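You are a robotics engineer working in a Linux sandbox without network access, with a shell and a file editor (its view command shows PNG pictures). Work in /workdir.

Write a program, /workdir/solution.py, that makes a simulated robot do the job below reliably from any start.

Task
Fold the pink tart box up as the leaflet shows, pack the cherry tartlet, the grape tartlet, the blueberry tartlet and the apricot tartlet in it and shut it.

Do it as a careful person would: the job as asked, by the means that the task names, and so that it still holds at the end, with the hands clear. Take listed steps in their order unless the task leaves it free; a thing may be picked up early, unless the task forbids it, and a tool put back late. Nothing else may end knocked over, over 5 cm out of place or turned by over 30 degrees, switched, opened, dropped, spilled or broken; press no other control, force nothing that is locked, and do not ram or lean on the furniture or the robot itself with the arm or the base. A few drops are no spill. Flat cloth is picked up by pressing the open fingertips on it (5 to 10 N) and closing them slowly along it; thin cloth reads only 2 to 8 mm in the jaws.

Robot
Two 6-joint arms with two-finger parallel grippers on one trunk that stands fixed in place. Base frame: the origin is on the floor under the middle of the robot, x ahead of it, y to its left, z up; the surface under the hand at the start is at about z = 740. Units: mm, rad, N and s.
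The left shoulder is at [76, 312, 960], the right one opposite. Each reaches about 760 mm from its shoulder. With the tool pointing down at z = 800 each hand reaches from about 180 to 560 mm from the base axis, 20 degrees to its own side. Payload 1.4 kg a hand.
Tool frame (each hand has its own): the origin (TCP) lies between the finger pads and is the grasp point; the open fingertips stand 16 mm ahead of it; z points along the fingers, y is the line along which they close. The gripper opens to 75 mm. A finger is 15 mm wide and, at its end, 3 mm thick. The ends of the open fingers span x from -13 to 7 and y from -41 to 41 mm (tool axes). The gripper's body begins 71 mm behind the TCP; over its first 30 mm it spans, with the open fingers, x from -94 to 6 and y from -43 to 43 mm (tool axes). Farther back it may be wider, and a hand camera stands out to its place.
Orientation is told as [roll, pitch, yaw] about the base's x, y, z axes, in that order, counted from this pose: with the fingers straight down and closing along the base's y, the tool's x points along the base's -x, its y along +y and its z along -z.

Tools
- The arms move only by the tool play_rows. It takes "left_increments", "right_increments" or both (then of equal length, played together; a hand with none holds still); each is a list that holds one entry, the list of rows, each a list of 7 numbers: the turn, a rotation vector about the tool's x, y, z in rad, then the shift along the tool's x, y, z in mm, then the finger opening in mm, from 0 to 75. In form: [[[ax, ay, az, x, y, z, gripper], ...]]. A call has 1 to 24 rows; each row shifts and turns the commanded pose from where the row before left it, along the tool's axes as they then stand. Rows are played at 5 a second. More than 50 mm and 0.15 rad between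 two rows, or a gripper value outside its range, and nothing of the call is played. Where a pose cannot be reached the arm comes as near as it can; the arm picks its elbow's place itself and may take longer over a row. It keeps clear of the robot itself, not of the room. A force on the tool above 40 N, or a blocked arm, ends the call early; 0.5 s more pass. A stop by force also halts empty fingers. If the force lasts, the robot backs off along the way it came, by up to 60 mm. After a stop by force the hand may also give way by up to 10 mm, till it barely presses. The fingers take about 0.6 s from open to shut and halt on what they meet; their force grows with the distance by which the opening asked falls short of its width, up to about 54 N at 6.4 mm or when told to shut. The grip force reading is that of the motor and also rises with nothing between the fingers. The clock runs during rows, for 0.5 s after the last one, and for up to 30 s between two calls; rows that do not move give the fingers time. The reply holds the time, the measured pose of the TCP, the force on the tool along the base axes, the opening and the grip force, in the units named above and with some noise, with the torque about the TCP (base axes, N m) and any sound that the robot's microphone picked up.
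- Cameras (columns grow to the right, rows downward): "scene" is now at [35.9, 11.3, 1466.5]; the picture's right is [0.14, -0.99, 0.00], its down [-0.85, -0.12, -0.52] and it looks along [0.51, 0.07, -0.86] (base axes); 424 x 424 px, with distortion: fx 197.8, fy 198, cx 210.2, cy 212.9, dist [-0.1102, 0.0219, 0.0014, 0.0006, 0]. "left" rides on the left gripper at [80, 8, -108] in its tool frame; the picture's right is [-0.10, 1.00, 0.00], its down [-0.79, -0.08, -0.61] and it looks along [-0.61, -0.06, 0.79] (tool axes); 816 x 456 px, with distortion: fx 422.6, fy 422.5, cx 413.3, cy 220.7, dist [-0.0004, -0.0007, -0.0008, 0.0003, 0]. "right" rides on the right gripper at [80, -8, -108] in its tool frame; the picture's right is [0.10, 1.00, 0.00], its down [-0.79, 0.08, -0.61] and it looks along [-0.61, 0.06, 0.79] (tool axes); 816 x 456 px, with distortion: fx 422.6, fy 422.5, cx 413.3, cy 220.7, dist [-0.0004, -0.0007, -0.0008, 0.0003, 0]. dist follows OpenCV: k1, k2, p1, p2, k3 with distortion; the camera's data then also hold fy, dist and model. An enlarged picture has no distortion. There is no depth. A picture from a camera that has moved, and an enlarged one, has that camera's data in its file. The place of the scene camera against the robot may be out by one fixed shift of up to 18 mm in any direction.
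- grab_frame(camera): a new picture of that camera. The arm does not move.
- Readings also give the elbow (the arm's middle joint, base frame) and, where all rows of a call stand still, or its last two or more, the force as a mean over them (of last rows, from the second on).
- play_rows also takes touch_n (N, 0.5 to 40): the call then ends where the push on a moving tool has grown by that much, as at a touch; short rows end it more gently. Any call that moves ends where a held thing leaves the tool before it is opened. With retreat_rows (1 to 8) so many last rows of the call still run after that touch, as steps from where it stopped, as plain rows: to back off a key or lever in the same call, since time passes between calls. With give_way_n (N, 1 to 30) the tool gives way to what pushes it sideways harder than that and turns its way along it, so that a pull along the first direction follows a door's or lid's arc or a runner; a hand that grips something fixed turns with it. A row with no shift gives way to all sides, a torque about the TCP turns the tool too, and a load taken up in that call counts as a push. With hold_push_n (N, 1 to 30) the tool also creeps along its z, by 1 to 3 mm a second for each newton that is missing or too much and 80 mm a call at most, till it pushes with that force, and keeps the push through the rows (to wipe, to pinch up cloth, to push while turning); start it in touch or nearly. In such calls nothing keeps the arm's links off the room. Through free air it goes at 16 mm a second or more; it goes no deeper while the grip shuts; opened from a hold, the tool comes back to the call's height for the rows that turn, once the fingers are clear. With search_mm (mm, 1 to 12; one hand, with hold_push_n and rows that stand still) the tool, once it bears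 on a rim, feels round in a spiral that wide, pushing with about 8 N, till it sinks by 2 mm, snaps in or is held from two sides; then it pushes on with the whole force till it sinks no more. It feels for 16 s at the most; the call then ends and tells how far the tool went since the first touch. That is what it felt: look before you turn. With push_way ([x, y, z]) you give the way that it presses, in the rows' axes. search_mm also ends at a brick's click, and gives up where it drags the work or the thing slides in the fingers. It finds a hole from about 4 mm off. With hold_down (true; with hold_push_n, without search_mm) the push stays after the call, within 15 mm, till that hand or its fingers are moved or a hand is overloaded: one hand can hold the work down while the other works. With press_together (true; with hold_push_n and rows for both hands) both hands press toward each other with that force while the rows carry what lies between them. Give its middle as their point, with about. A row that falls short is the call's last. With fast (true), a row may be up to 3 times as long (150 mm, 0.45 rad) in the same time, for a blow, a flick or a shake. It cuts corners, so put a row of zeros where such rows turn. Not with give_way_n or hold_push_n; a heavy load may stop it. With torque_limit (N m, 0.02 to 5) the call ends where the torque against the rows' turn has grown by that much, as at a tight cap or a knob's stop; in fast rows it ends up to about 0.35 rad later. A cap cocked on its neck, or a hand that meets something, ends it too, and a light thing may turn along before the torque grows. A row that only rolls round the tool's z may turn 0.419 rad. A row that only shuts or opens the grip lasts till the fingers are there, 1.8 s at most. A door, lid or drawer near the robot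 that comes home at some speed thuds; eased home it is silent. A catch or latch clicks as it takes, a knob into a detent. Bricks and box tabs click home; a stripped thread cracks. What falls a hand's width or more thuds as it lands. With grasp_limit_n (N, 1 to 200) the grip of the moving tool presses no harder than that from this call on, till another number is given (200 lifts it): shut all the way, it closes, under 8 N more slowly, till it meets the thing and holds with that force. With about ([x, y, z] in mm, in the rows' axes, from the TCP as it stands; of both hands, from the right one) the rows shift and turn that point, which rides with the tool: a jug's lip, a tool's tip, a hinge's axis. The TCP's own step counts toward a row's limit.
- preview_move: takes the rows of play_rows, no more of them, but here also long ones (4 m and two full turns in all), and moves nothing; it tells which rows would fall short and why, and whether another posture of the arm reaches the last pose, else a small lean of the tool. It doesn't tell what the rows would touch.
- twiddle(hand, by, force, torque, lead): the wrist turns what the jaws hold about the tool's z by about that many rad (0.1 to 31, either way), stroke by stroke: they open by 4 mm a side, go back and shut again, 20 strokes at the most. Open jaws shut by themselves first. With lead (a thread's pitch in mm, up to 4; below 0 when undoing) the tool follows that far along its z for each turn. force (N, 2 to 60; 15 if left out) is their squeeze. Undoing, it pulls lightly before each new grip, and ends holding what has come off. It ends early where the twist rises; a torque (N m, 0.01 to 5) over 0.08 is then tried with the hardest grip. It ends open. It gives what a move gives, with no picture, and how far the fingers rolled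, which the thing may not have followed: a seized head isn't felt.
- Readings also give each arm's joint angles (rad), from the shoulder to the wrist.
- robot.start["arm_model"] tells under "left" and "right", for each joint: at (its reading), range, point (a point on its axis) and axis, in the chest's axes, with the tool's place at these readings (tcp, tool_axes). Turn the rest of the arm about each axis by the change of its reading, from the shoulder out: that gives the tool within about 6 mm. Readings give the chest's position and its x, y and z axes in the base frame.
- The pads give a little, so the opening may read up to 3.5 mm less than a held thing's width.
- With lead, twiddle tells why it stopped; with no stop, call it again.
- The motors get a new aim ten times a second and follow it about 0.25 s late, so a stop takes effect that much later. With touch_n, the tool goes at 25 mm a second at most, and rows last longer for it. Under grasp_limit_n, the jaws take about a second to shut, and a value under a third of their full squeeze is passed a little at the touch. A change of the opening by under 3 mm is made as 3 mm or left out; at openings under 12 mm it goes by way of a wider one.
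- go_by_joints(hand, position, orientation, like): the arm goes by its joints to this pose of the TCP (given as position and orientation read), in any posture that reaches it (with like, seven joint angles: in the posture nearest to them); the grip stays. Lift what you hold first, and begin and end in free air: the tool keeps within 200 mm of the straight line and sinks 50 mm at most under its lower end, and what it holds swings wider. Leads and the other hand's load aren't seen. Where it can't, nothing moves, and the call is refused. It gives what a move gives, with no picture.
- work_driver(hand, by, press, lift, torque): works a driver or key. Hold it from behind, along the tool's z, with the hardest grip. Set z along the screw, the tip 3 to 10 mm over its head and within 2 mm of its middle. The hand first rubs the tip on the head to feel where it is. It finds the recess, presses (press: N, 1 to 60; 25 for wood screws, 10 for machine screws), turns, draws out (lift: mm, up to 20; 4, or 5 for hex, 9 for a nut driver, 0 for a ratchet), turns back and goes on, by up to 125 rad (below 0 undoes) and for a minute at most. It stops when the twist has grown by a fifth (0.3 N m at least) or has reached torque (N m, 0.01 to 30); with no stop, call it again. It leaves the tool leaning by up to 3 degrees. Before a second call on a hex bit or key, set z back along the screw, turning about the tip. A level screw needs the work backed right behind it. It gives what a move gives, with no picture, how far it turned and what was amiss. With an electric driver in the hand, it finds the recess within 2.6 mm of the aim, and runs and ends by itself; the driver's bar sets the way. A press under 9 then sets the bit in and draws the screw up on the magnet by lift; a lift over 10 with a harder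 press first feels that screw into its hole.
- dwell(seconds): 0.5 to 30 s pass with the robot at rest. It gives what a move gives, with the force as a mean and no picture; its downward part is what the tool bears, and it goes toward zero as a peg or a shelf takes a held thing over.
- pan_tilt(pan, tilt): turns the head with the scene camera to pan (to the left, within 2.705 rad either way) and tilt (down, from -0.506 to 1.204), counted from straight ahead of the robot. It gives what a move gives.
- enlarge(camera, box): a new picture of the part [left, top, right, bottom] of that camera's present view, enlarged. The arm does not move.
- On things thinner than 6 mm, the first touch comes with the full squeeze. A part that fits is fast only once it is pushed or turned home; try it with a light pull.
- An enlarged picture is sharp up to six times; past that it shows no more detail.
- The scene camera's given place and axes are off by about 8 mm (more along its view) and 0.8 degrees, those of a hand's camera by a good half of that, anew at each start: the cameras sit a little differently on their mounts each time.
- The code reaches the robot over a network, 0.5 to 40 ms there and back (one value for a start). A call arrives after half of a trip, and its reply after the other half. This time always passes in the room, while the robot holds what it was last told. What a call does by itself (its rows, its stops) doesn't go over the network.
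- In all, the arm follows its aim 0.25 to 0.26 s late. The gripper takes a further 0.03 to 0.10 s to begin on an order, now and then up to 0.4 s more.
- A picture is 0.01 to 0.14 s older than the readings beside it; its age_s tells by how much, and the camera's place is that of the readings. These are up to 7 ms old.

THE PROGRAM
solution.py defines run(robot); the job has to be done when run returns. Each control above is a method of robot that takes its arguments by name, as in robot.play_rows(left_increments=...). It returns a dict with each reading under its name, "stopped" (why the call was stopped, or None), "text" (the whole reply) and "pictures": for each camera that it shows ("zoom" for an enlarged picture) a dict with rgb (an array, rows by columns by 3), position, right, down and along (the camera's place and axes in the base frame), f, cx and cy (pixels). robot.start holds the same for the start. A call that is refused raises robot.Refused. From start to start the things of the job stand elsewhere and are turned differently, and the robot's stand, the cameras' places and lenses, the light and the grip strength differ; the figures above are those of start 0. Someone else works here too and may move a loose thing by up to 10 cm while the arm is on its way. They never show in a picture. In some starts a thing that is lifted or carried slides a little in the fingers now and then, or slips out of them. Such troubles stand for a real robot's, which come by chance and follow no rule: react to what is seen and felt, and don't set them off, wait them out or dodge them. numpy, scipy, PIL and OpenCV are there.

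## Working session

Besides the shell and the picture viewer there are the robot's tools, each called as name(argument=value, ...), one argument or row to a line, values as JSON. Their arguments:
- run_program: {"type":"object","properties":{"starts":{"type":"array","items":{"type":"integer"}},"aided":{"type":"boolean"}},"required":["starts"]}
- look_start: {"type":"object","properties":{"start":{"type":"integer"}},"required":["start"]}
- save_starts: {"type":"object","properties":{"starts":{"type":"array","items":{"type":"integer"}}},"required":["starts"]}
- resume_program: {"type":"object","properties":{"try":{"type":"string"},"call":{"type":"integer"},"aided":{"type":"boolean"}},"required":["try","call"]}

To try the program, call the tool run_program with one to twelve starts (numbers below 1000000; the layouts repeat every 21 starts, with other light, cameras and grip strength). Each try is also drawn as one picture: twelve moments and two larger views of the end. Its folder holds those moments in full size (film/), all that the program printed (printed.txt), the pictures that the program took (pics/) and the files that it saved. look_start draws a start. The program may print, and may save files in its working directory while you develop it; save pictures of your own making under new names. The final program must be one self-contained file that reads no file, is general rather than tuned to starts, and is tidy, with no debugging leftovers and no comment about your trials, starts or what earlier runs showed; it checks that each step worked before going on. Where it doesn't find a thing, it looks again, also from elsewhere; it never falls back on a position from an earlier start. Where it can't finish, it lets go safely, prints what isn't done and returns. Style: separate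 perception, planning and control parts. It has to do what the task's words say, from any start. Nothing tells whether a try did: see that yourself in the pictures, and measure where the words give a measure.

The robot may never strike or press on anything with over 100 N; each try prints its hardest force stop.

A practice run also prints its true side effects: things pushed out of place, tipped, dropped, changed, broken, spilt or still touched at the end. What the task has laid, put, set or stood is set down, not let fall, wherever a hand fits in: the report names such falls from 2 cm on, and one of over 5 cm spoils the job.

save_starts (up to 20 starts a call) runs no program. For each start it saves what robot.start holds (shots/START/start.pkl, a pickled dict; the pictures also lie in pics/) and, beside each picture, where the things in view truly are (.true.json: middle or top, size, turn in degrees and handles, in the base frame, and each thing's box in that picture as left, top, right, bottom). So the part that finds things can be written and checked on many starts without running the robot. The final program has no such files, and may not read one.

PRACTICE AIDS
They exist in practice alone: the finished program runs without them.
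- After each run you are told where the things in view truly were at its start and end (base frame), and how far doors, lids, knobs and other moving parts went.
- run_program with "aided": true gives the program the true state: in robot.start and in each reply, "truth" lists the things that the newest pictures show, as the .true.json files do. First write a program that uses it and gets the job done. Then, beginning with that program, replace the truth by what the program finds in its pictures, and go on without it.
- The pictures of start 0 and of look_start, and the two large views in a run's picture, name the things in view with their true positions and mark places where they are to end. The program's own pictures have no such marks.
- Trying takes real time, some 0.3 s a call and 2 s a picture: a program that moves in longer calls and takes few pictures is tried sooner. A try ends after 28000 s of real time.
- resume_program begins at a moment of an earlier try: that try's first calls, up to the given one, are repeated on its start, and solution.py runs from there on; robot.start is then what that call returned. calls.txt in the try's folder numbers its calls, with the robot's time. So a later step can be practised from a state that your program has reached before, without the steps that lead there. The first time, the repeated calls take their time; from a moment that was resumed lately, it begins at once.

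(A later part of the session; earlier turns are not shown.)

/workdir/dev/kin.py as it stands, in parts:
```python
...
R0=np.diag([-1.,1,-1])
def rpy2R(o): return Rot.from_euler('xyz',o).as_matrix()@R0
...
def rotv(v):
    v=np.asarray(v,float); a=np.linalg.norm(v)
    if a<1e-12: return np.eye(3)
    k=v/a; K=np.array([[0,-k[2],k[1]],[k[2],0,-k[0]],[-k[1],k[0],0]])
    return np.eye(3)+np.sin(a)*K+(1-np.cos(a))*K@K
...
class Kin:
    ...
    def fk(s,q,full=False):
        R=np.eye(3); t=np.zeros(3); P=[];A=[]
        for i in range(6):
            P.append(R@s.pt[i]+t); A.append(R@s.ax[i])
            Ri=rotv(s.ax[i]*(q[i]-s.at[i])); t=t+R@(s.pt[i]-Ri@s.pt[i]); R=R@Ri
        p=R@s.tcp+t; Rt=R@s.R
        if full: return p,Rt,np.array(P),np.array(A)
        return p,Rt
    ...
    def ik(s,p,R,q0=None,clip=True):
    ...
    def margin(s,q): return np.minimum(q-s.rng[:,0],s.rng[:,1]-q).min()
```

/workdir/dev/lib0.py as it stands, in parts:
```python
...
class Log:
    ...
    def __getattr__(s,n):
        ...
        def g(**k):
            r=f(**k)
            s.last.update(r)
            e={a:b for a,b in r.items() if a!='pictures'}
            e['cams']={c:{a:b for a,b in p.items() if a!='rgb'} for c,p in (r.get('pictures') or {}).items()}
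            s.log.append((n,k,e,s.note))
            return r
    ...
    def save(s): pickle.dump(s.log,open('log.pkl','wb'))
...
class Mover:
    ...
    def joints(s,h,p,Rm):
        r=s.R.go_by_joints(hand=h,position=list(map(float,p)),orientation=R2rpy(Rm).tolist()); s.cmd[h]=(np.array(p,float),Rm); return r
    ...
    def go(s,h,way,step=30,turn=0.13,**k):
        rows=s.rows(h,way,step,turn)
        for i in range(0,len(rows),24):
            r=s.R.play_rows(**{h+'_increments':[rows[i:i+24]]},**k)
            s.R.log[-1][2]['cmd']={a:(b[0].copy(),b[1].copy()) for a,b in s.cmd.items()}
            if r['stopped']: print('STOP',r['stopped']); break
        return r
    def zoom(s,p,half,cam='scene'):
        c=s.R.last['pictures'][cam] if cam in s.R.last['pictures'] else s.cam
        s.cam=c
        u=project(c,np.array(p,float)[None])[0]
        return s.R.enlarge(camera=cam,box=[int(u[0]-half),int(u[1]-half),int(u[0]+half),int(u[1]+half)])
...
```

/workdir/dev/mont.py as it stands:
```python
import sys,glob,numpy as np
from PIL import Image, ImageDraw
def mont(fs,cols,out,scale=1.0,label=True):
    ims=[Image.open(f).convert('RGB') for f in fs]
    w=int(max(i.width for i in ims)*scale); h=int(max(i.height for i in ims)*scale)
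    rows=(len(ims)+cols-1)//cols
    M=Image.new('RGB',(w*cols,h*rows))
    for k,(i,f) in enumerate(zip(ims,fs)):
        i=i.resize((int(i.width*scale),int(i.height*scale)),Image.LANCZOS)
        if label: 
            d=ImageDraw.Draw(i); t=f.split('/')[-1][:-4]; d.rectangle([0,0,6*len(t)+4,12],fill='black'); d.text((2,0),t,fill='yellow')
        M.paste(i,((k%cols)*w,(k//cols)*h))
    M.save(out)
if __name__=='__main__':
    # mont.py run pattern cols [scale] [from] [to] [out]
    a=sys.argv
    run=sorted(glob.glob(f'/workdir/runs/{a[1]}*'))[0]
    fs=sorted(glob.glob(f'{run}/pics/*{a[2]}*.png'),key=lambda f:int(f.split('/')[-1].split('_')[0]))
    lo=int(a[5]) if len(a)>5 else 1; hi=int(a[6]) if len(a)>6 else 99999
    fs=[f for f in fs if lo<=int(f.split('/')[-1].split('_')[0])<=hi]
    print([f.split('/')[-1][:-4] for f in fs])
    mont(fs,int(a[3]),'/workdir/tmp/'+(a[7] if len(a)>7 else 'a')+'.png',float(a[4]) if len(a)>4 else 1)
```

View /workdir/tmp/a.png

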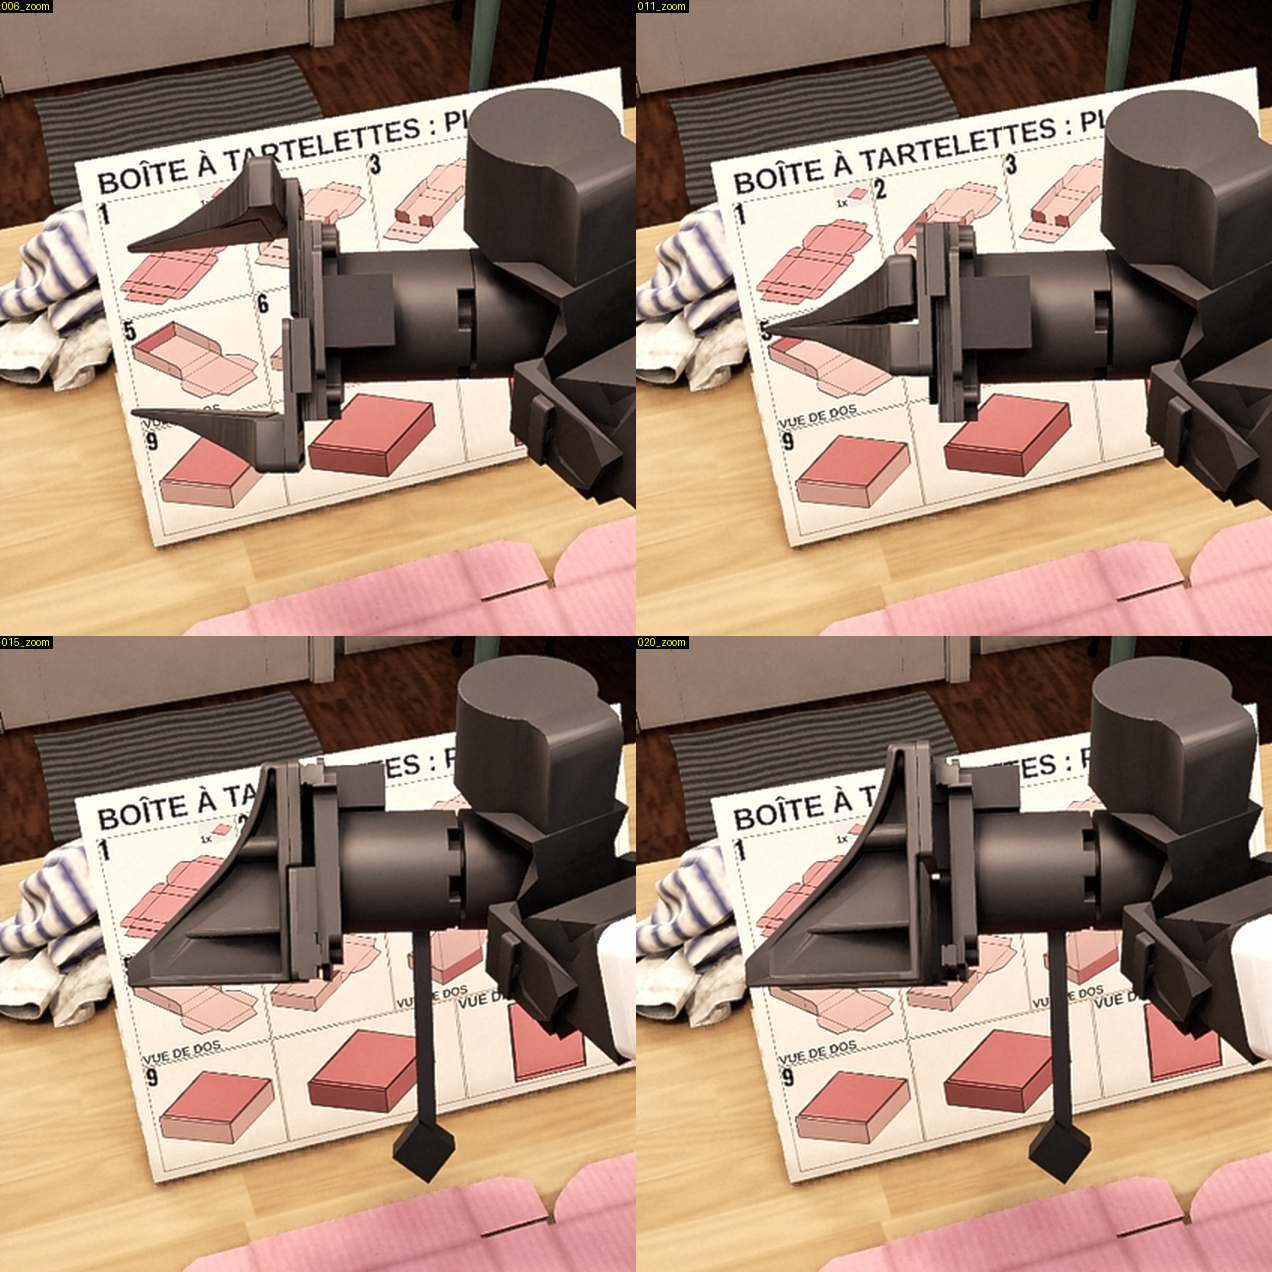

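View /workdir/tmp/b.png

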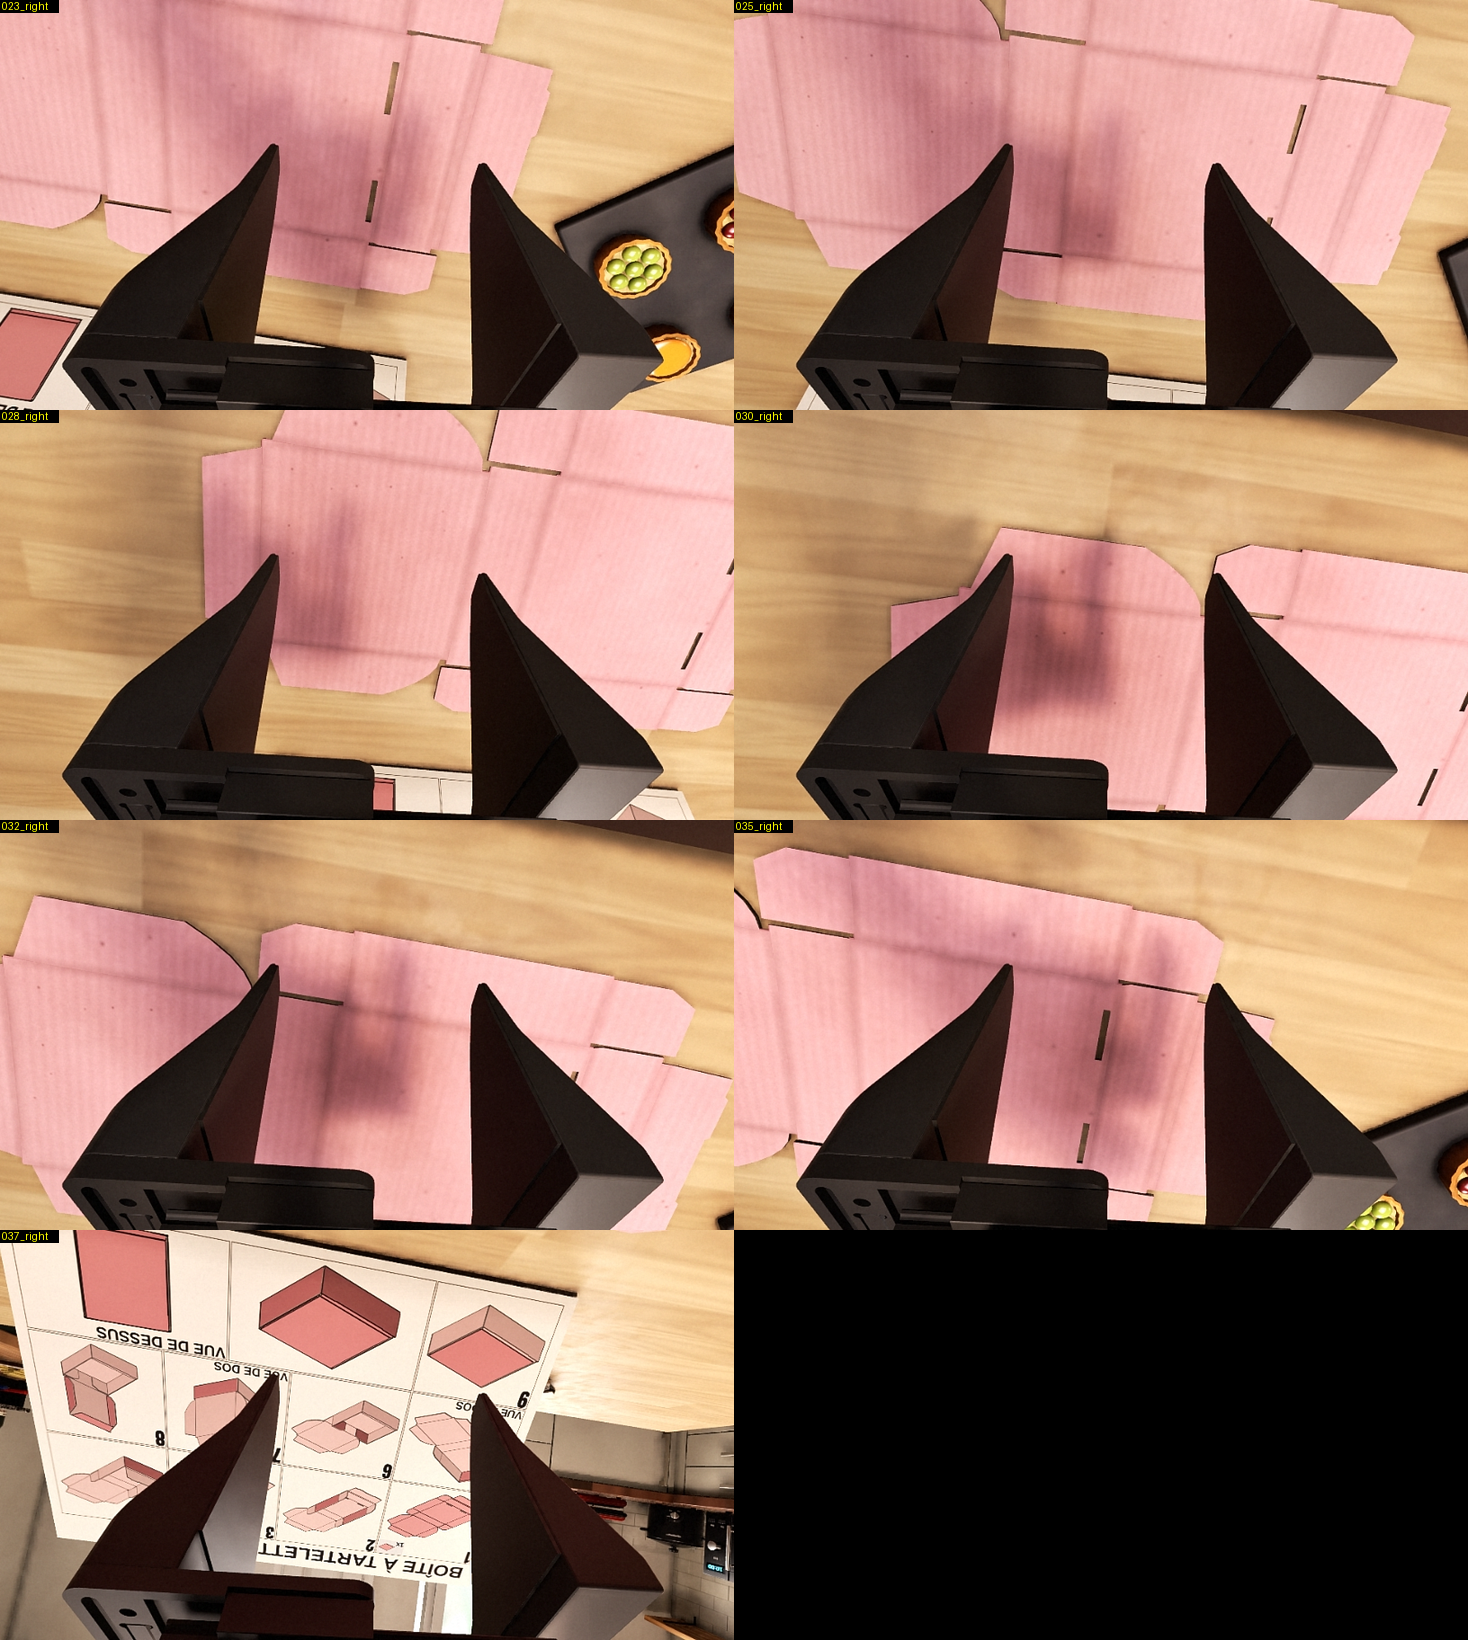

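```bash
cd /workdir; cat runs/005_start0/pics/043_zoom.json; echo; ls runs/005_start0/pics | grep zoom.png | tr '\n' ' '; cat > dev/util.py <<'EOF'
import sys,glob,json,pickle,numpy as np,cv2
sys.path.insert(0,'/workdir/dev')
from PIL import Image
np.set_printoptions(precision=3,suppress=True,linewidth=170)
def rundir(r): return sorted(glob.glob(f'/workdir/runs/{r}*'))[0]
def load(run,name):
    f=f'{rundir(run)}/pics/{name}'
    c=json.load(open(f+'.json'))
    for k in ('position','right','down','along'): c[k]=np.array(c[k],float)
    c['rgb']=np.array(Image.open(f+'.png').convert('RGB'))
    return c
def project(c,P):
    d=P-np.array(c['position']); z=d@np.array(c['along']); x=d@np.array(c['right'])/z; y=d@np.array(c['down'])/z
    if c.get('dist') is not None:
        k1,k2,p1,p2,k3=c['dist']; r2=x*x+y*y; f=1+k1*r2+k2*r2**2+k3*r2**3
        x,y=x*f+2*p1*x*y+p2*(r2+2*x*x),y*f+p1*(r2+2*y*y)+2*p2*x*y
    return np.stack([c['cx']+c['f']*x,c['cy']+c.get('fy',c['f'])*y],-1)
def ortho(c,x0,x1,y0,y1,z,s):
    X,Y=np.meshgrid(np.arange(x1,x0,-1/s),np.arange(y1,y0,-1/s),indexing='ij')
    u=project(c,np.stack([X,Y,0*X+z],-1)).astype(np.float32)
    im=cv2.remap(c['rgb'],u[...,0],u[...,1],cv2.INTER_CUBIC)
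    h,w=c['rgb'].shape[:2]
    wgt=np.clip(np.minimum(np.minimum(u[...,0],w-1-u[...,0]),np.minimum(u[...,1],h-1-u[...,1]))-2,0,None)
    return im,wgt
def getlog(run): return pickle.load(open(rundir(run)+'/log.pkl','rb'))
EOF
python3 - <<'EOF'
import sys; sys.path.insert(0,'dev')
from util import *
fs=sorted(glob.glob(rundir('005')+'/pics/*zoom.png'))[-9:-1]
A=0;W=0
for f in fs:
    c=load('005',f.split('/')[-1][:-4])
    im,w=ortho(c,200,520,-560,40,743,3)
    w=w**3
    A=A+im*w[...,None];W=W+w
im=(A/np.maximum(W,1e-6)[...,None]).astype(np.uint8)
Image.fromarray(im).save('tmp/a.png')
EOF
```

```text
006_zoom.png 011_zoom.png 015_zoom.png 020_zoom.png 038_zoom.png 039_zoom.png 044_zoom.png 045_zoom.png 046_zoom.png 047_zoom.png 048_zoom.png 049_zoom.png 050_zoom.png 051_zoom.png 052_zoom.png cat: runs/005_start0/pics/043_zoom.json: No such file or directory
```

View /workdir/tmp/a.png

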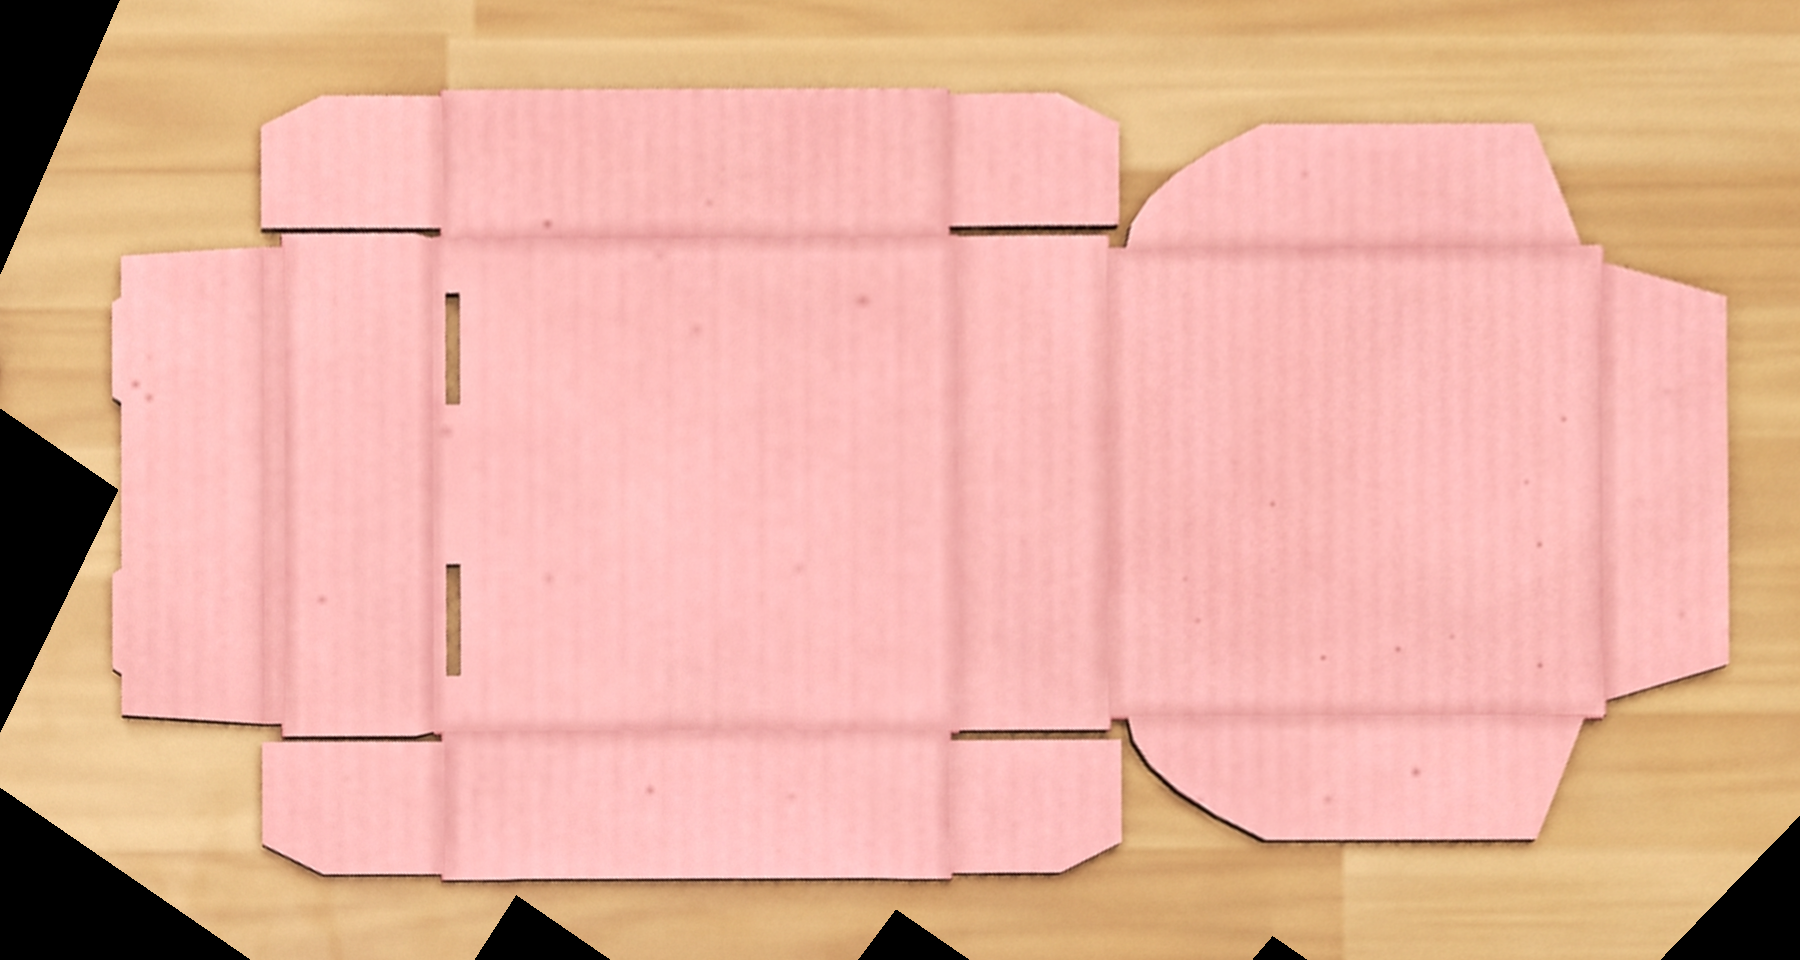

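```bash
cd /workdir; python3 - <<'EOF'
import sys; sys.path.insert(0,'dev')
from util import *
ims=[]
for i in (0,1,2,5,6,9,12,13,14,15,18,19):
    d=pickle.load(open(f'shots/{i}/start.pkl','rb')); c=d['pictures']['scene']
    b=[t for t in json.load(open(f'shots/{i}/pics/000_scene.true.json'))['things'] if t['name']=='pink tart box'][0]['centre']
    im,w=ortho(c,b[0]-350,b[0]+450,b[1]-600,b[1]+700,741,0.42)
    im=np.ascontiguousarray(im)
    for k in range(-300,500,100): cv2.line(im,(0,int((450-k)*.42)),(8,int((450-k)*.42)),(0,255,0)); 
    cv2.circle(im,(int(700*.42),int(450*.42)),3,(0,0,255),-1)
    cv2.putText(im,f'{i} {b[:2]}',(10,15),0,0.5,(0,255,255))
    ims.append(im)
Image.fromarray(np.vstack([np.hstack(ims[k:k+3]) for k in range(0,12,3)])).save('tmp/a.png')
EOF
```

```text
(no output)
```

View /workdir/tmp/a.png

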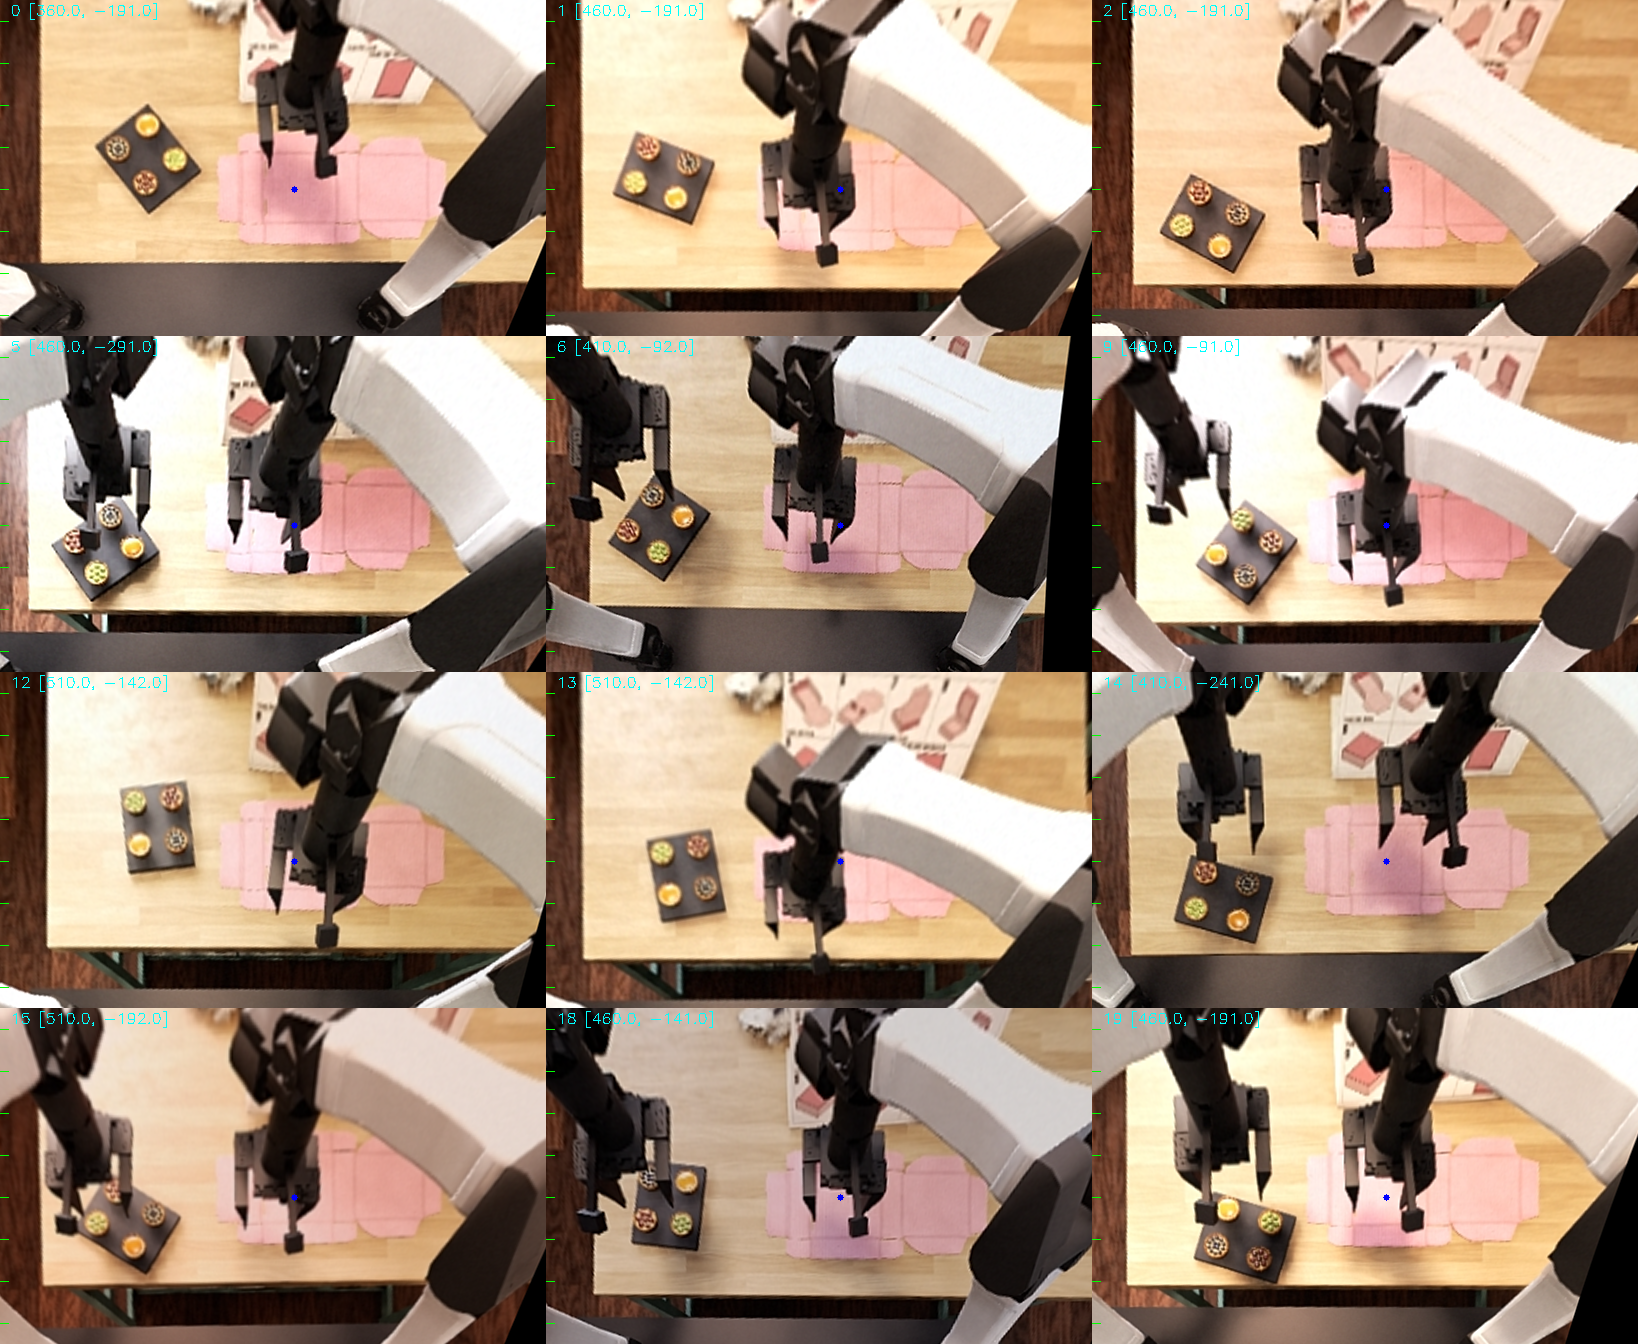

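```bash
cd /workdir; cat >> dev/lib0.py <<'EOF'
SHORT={'right side':'sN','left side':'sF','right front ear':'eNf','left front ear':'eFf','right back ear':'eNb','left back ear':'eFb','front wall':'fw','wall top':'top','inner wall':'iw','back wall':'bw','lid':'lid','lid flap':'flap','right lid wing':'wN','left lid wing':'wF'}
def tr(r):
    T=r.get('truth') or []
    s=''
    for t in T:
        if t['name']=='pink tart box': s+=f"box{t['centre']} yaw{t['yaw']} tilt{t['tilt']} "
    for k,v in SHORT.items():
        for t in T:
            if t['name']=='pink tart box '+k and abs(t['now'])>0.4: s+=f"{v}={t['now']:.0f} "
    return s
def orient(z,x):
    z=np.array(z,float); z/=np.linalg.norm(z); x=np.array(x,float); x=x-z*(x@z); x/=np.linalg.norm(x)
    return np.stack([x,np.cross(z,x),z],1)
TIP=np.array([3,0,16.])
def tip(p,R,*g): return (np.array(p,float)-R@TIP,R,*g)
def tipof(r,h): return np.round(np.array(r[h+'_position'])+rpy2R(r[h+'_orientation'])@TIP,1)
EOF
cat > dev/e.py <<'EOF'
def exp(R,M):
    B=np.array([410,-91.5,740.])
    R.pan_tilt(pan=-0.25,tilt=1.1)
    R.grab_frame(camera='scene'); M.cam=R.last['pictures']['scene']
    def show(h,r): print(len(R.log),h,tipof(r,h),r[h+'_contact_force'],r['stopped'],'|',tr(r))
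    RR=orient([0.35,0.1,-1],[0,-1,0])
    M.joints('right',*tip(B+[-150,-40,120],RR))
    RL=orient([0.3,-0.45,-1],[-1,0.5,0])
    M.joints('left',*tip(B+[20,40,150],RL))
    r=M.go('left',[tip(B+[20,40,30],RL,0)]); show('left',r)
    R.grab_frame(camera='left')
    for z in (15,10,5,0,-5,-10,-15):
        r=M.go('left',[tip(B+[20,40,z],RL,0)]); show('left',r)
    r=M.go('right',[tip(B+[-150,-20,30],RR,0)]); show('right',r)
    R.grab_frame(camera='right')
    for z in (15,10,5,0,-5,-8):
        r=M.go('right',[tip(B+[-150,-20,z],RR,0)]); show('right',r)
    R.grab_frame(camera='right')
    for x in (-140,-130,-125,-120):
        r=M.go('right',[tip(B+[x,-20,-5],RR,0)]); show('right',r)
    R.grab_frame(camera='right');R.grab_frame(camera='left'); M.zoom(B,60)
    for a in range(0,140,10):
        r=M.go('right',[tip(B+[-81.5-38*np.cos(np.radians(a)),-20,38*np.sin(np.radians(a))],RR,0)]); show('right',r)
        if a in (20,50,90,130): R.grab_frame(camera='right');R.grab_frame(camera='left'); r=M.zoom(B,60); print(tr(r))
    r=M.go('right',[tip(B+[-150,-20,70],RR,0)]); show('right',r)
    for i in range(3):
        r=M.zoom(B,60); print(r.get('clock'),tr(r))
        R.dwell(seconds=10)
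EOF
cat dev/kin.py dev/lib0.py dev/e.py > solution.py
```

```text
(no output)
```

run_program(
  starts=[6],
  aided=true,
)

```text
start 6: the program ran to its end; ended at 62 s after 62 calls; force stops 0; side effects: tart box is still touched; picture: runs/006_start6/film.png
truly, at the start (base frame, mm): pink tart box middle [410.0, -92.0, 742.0], turned -180.0 degrees; cherry tartlet middle [359.0, 411.0, 762.0], turned -124.0 degrees; pink tart box inside top [410.0, -94.0, 743.0], turned -180.0 degrees; grape tartlet middle [311.0, 340.0, 762.0], turned -101.0 degrees; blueberry tartlet middle [442.0, 356.0, 762.0], turned -78.0 degrees; apricot tartlet middle [394.0, 284.0, 762.0], turned -55.0 degrees; pink tart box right front ear middle [304.0, 20.0, 741.0], turned to 0.0 degrees (shut 90.0, open 0.0); pink tart box right side middle [304.0, -92.0, 742.0], turned to -0.0 degrees (shut 90.0, open 0.0); pink tart box front wall middle [410.0, 19.0, 741.0], turned to 0.0 degrees (shut 90.0, open 0.0); pink tart box wall top middle [410.0, 47.0, 741.0], turned to -0.0 degrees (shut 90.0, open 0.0); pink tart box inner wall middle [409.0, 74.0, 741.0], turned to -0.0 degrees (shut 90.0, open 0.0); pastry board middle [377.0, 348.0, 746.0], turned -124.0 degrees; pink tart box right back ear middle [304.0, -203.0, 742.0], turned to -0.0 degrees (shut 90.0, open 0.0); pink tart box back wall middle [410.0, -204.0, 742.0], turned to -0.0 degrees (shut 90.0, open 0.0); pink tart box left front ear middle [516.0, 20.0, 741.0], turned to 0.0 degrees (shut 90.0, open 0.0); pink tart box left side middle [516.0, -92.0, 742.0], turned to -0.0 degrees (shut 90.0, open 0.0)
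truly, at the end (base frame, mm): pink tart box middle [411.0, -94.0, 741.0], turned -180.0 degrees; pink tart box inside top [411.0, -95.0, 743.0], turned -180.0 degrees; apricot tartlet middle [394.0, 284.0, 762.0], turned -55.0 degrees; pink tart box front wall middle [411.0, 18.0, 742.0], turned to 0.0 degrees (shut 90.0, open 0.0); pink tart box right side middle [304.0, -94.0, 742.0], turned to 0.0 degrees (shut 90.0, open 0.0); pink tart box left side middle [517.0, -94.0, 742.0], turned to 0.0 degrees (shut 90.0, open 0.0); pink tart box wall top middle [411.0, 46.0, 742.0], turned to -0.0 degrees (shut 90.0, open 0.0); pink tart box left front ear middle [517.0, 19.0, 742.0], turned to 0.0 degrees (shut 90.0, open 0.0); pink tart box inner wall middle [411.0, 73.0, 742.0], turned to -0.0 degrees (shut 90.0, open 0.0); pink tart box right front ear middle [305.0, 19.0, 742.0], turned to 0.0 degrees (shut 90.0, open 0.0); pink tart box back wall middle [411.0, -205.0, 741.0], turned to 0.0 degrees (shut 90.0, open 0.0); pink tart box left back ear middle [517.0, -204.0, 742.0], turned to 0.0 degrees (shut 90.0, open 0.0); pink tart box lid middle [411.0, -311.0, 741.0], turned to -0.0 degrees (shut 90.0, open 0.0); box leaflet middle [682.0, -126.0, 873.0], turned -89.0 degrees; pink tart box left lid wing middle [507.0, -314.0, 742.0], turned to 0.0 degrees (shut 90.0, open 0.0); pink tart box lid flap middle [411.0, -412.0, 741.0], turned to 0.0 degrees (shut 90.0, open 0.0)
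truly, parts that move: pink tart box right front ear turns from 90 (shut) to 0 (open) degrees: 0 at the start, 0 to 0 on the way, 0 at the end; pink tart box right side turns from 90 (shut) to 0 (open) degrees: -0 at the start, -0 to -0 on the way, 0 at the end; pink tart box front wall turns from 90 (shut) to 0 (open) degrees: 0 at the start, 0 to 0 on the way, 0 at the end; pink tart box wall top turns from 90 (shut) to 0 (open) degrees: -0 at the start, -0 to -0 on the way, -0 at the end; pink tart box inner wall turns from 90 (shut) to 0 (open) degrees: -0 at the start, -0 to -0 on the way, -0 at the end; pink tart box right back ear turns from 90 (shut) to 0 (open) degrees: -0 at the start, -0 to -0 on the way, 0 at the end; pink tart box back wall turns from 90 (shut) to 0 (open) degrees: -0 at the start, -0 to -0 on the way, 0 at the end; pink tart box left front ear turns from 90 (shut) to 0 (open) degrees: 0 at the start, 0 to 0 on the way, 0 at the end

19 right [ 260.8 -108.2  745.5] [-0.6, -0.1, 6.2] None | box[410.0, -93.0, 741.0] yaw-180.0 tilt0 
20 right [ 261.3 -108.8  745.3] [-1.2, -0.6, 12.6] None | box[410.0, -93.0, 741.0] yaw-180.0 tilt0 
21 right [ 261.3 -109.2  745.1] [-4.4, -2.3, 15.6] None | box[410.0, -93.0, 741.0] yaw-180.0 tilt0 
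23 right [ 262.5 -110.   745. ] [-10.0, -2.4, 17.3] None | box[410.0, -93.0, 741.0] yaw-180.0 tilt0 
24 right [ 263.2 -110.5  744.6] [-13.2, -0.3, 21.0] None | box[410.0, -93.0, 741.0] yaw-180.0 tilt0 
25 right [ 263.4 -110.5  744.5] [-14.1, -1.3, 23.1] None | box[410.0, -93.0, 741.0] yaw-180.0 tilt0 
26 right [ 263.8 -111.1  744.1] [-14.7, 0.2, 22.3] None | box[410.0, -93.0, 741.0] yaw-180.0 tilt0 
30 right [ 263.9 -111.   744.2] [-12.9, 0.2, 18.8] None | box[410.0, -93.0, 741.0] yaw-180.0 tilt0 
31 right [ 264.  -111.   744.5] [-10.9, 1.3, 12.4] None | box[410.0, -93.0, 741.0] yaw-180.0 tilt0 
32 right [ 282.  -115.5  749. ] [-1.5, -1.7, -0.5] None | box[410.0, -93.0, 741.0] yaw-180.0 tilt0 
box[410.0, -93.0, 741.0] yaw-180.0 tilt0 
36 right [ 286.8 -113.6  751.6] [-1.2, 0.1, -3.3] None | box[410.0, -93.0, 741.0] yaw-180.0 tilt0 
37 right [ 293.4 -112.4  758.4] [-0.2, 1.2, -2.4] None | box[410.0, -93.0, 741.0] yaw-180.0 tilt0 
38 right [ 297.8 -113.1  762.4] [-0.5, 1.1, -2.3] None | box[410.0, -93.0, 741.0] yaw-180.0 tilt0 
box[410.0, -93.0, 741.0] yaw-180.0 tilt0 
42 right [ 303.3 -112.9  766.3] [-1.2, 1.3, -3.0] None | box[410.0, -93.0, 741.0] yaw-180.0 tilt0 
43 right [ 310.2 -113.6  769.5] [-1.0, 0.2, -3.1] None | box[410.0, -93.0, 741.0] yaw-180.0 tilt0 
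44 right [ 318.  -112.8  773. ] [-1.6, 0.2, -2.5] None | box[410.0, -93.0, 741.0] yaw-180.0 tilt0 
45 right [ 325.5 -112.6  776.4] [-2.7, -1.3, -1.9] None | box[410.0, -93.0, 741.0] yaw-180.0 tilt0 
box[410.0, -93.0, 741.0] yaw-180.0 tilt0 
49 right [ 333.7 -111.7  779.9] [-3.5, -2.5, 0.5] None | box[410.0, -93.0, 741.0] yaw-180.0 tilt0 
50 right [ 339.2 -111.8  777.5] [-3.8, -2.0, 0.6] None | box[410.0, -93.0, 741.0] yaw-180.0 tilt0 
51 right [ 344.2 -111.5  775.8] [-2.6, -2.6, 0.4] None | box[410.0, -93.0, 741.0] yaw-180.0 tilt0 
52 right [ 347.4 -114.9  771.1] [-3.3, -2.1, 1.1] None | box[410.0, -93.0, 741.0] yaw-180.0 tilt0 
box[410.0, -93.0, 741.0] yaw-180.0 tilt0 
56 right [ 262.4 -103.   807.4] [2.8, 2.2, -0.3] None | box[410.0, -93.0, 741.0] yaw-180.0 tilt0 
None box[410.0, -93.0, 741.0] yaw-180.0 tilt0 
None box[411.0, -93.0, 741.0] yaw-180.0 tilt0 
None box[411.0, -94.0, 741.0] yaw-180.0 tilt0
```

```bash
cd /workdir; head -22 runs/006_start6/printed.txt;  python3 dev/mont.py 006 "" 3 0.65 5 42 a
```

```text
5 left [427.3 -48.7 775.8] [-0.8, -0.5, 1.6] None | box[410.0, -92.0, 742.0] yaw-180.0 tilt0 
7 left [433.2 -53.5 765.5] [-0.9, -0.6, 2.0] None | box[410.0, -92.0, 742.0] yaw-180.0 tilt0 
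8 left [434.5 -54.8 762.5] [1.0, 0.1, 1.6] None | box[410.0, -92.0, 742.0] yaw-180.0 tilt0 
9 left [434.2 -54.5 756.2] [-1.1, 0.2, 1.8] None | box[410.0, -92.0, 742.0] yaw-180.0 tilt0 
10 left [435.2 -55.1 752.5] [0.4, -1.0, 2.3] None | box[410.0, -92.0, 742.0] yaw-180.0 tilt0 
11 left [434.3 -54.6 747.9] [-0.9, -0.8, 2.2] None | box[410.0, -92.0, 742.0] yaw-180.0 tilt0 
12 left [434.4 -54.6 743.1] [-0.5, 0.1, 2.5] None | box[410.0, -92.0, 741.0] yaw-180.0 tilt0 
13 left [434.7 -55.3 742.6] [-1.5, 1.4, 4.1] None | box[410.0, -93.0, 741.0] yaw-180.0 tilt0 
14 right [ 257.5 -114.4  772.6] [1.3, -0.5, 1.1] None | box[410.0, -93.0, 741.0] yaw-180.0 tilt0 
16 right [ 258.3 -112.6  757.1] [0.4, -0.1, 1.0] None | box[410.0, -93.0, 741.0] yaw-180.0 tilt0 
17 right [ 260.5 -109.1  753.2] [0.2, -0.4, 2.4] None | box[410.0, -93.0, 741.0] yaw-180.0 tilt0 
18 right [ 260.3 -109.2  748.1] [0.1, -0.5, 2.8] None | box[410.0, -93.0, 741.0] yaw-180.0 tilt0 
19 right [ 260.8 -108.2  745.5] [-0.6, -0.1, 6.2] None | box[410.0, -93.0, 741.0] yaw-180.0 tilt0 
20 right [ 261.3 -108.8  745.3] [-1.2, -0.6, 12.6] None | box[410.0, -93.0, 741.0] yaw-180.0 tilt0 
21 right [ 261.3 -109.2  745.1] [-4.4, -2.3, 15.6] None | box[410.0, -93.0, 741.0] yaw-180.0 tilt0 
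23 right [ 262.5 -110.   745. ] [-10.0, -2.4, 17.3] None | box[410.0, -93.0, 741.0] yaw-180.0 tilt0 
24 right [ 263.2 -110.5  744.6] [-13.2, -0.3, 21.0] None | box[410.0, -93.0, 741.0] yaw-180.0 tilt0 
25 right [ 263.4 -110.5  744.5] [-14.1, -1.3, 23.1] None | box[410.0, -93.0, 741.0] yaw-180.0 tilt0 
26 right [ 263.8 -111.1  744.1] [-14.7, 0.2, 22.3] None | box[410.0, -93.0, 741.0] yaw-180.0 tilt0 
30 right [ 263.9 -111.   744.2] [-12.9, 0.2, 18.8] None | box[410.0, -93.0, 741.0] yaw-180.0 tilt0 
31 right [ 264.  -111.   744.5] [-10.9, 1.3, 12.4] None | box[410.0, -93.0, 741.0] yaw-180.0 tilt0 
32 right [ 282.  -115.5  749. ] [-1.5, -1.7, -0.5] None | box[410.0, -93.0, 741.0] yaw-180.0 tilt0 
['006_left', '016_right', '024_right', '030_right', '031_left', '032_zoom', '036_right', '037_left', '038_zoom']
```

View /workdir/tmp/a.png

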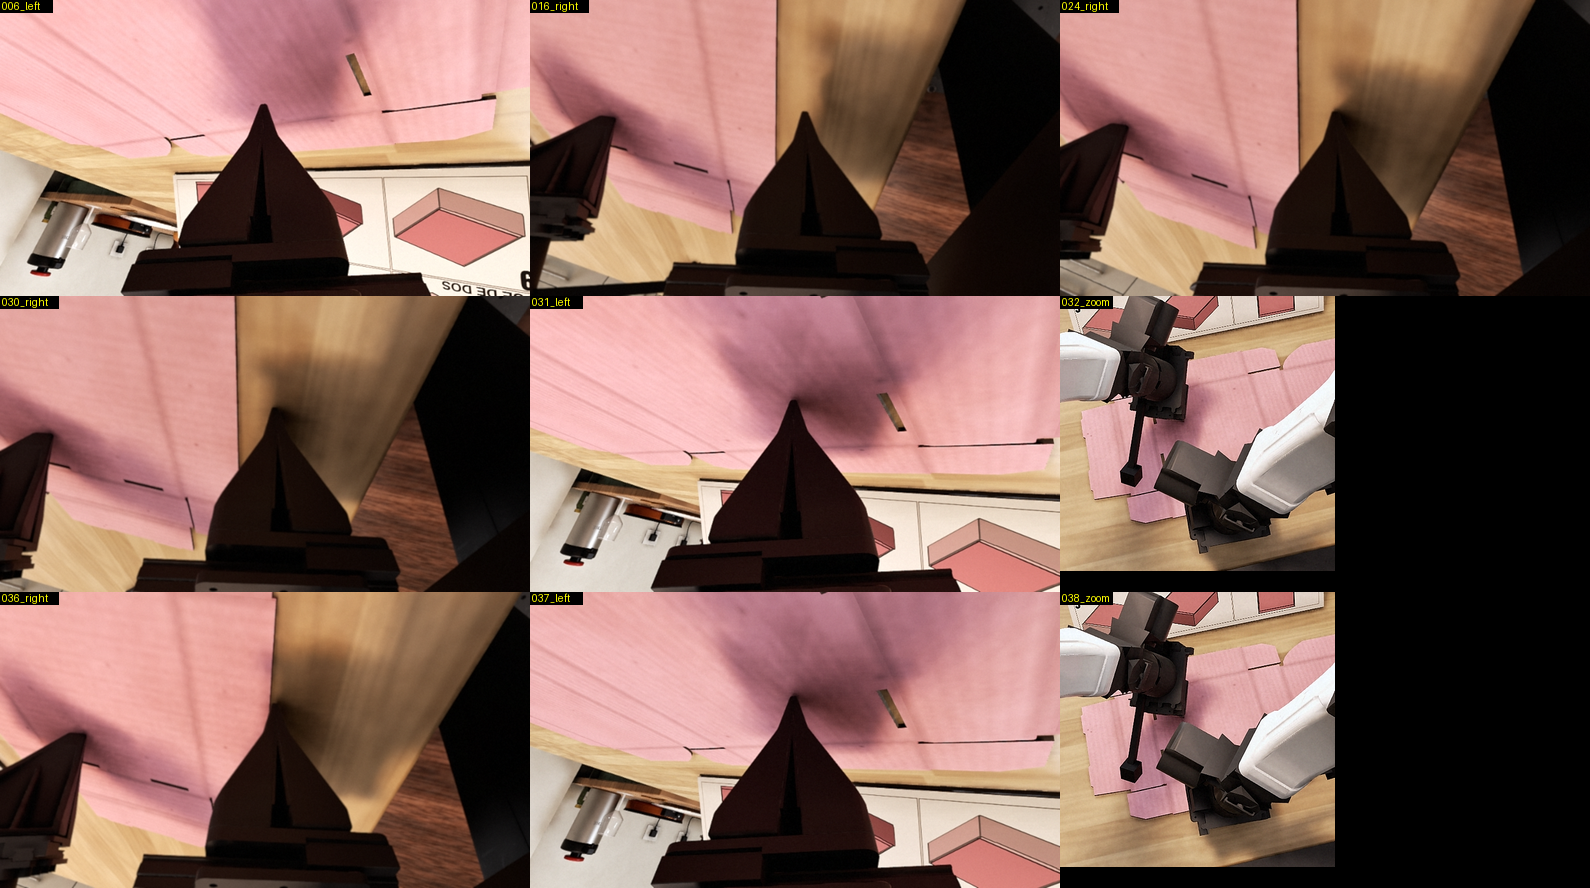

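```bash
cd /workdir; cat > dev/e.py <<'EOF'
def exp(R,M):
    T={t['name']:t for t in R.start['truth']}
    B=np.array(T['pink tart box']['centre']); B[2]=740
    rng=np.random.default_rng(int(abs(R.start['left_position'][0]*10)))
    home={'right':np.array([230,-430,950.]),'left':np.array([250,330,950.])}
    for h in ('left','right'): M.joints(h,home[h],rpy2R([0,0,0]))
    for h in ('right','left'):
        K=Kin(R.start,h); n=0
        while n<16:
            p=B+[rng.uniform(-150,50),rng.uniform(-200,100) if h=='right' else rng.uniform(-30,170),rng.uniform(50,130)]
            az=np.arctan2(p[1]-K.pt[0][1],p[0]-K.pt[0][0])
            Rm=rotv([0,0,az])@rotv([0,rng.uniform(-0.6,0.2),0])@rotv([rng.uniform(-0.5,0.5),0,0])@rotv([0,0,rng.uniform(-1.6,1.6)])@R0
            q,e=K.ik(p,Rm,[az*(1 if h=='right' else -1),0.8,1.2,0.8,1.57,0])
            if e>1e-3 or K.margin(q)<0.1: continue
            c=p+Rm@[80,0,-108]; a=Rm@[-0.61,0,0.79]
            if c[2]<830 or c[0]<200 or a[2]>-0.6: continue
            g=c+a*(743-c[2])/a[2]-B
            if abs(g[0])>110 or not -260<g[1]<130: continue
            n+=1
            up=np.array([0,0,0.])
            r=M.go(h,[(p,Rm,75 if n%2 else 0)]*2,step=40,turn=0.14)
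            R.grab_frame(camera=h)
            # small moves to see the friction
            for k in range(2):
                q2=q+rng.choice([-1,1],6)*rng.uniform(0.0,0.06,6)*[0.6,0.6,0.6,1,1,1]
                r=M.go(h,[K.fk(q2)])
            if n%2: R.grab_frame(camera=h)
        M.go(h,[(M.cmd[h][0]+[0,0,80],M.cmd[h][1]),(home[h],rpy2R([0,0,0]))],step=45,turn=0.14)
EOF
cat dev/kin.py dev/lib0.py dev/e.py > solution.py
```

```text
(no output)
```

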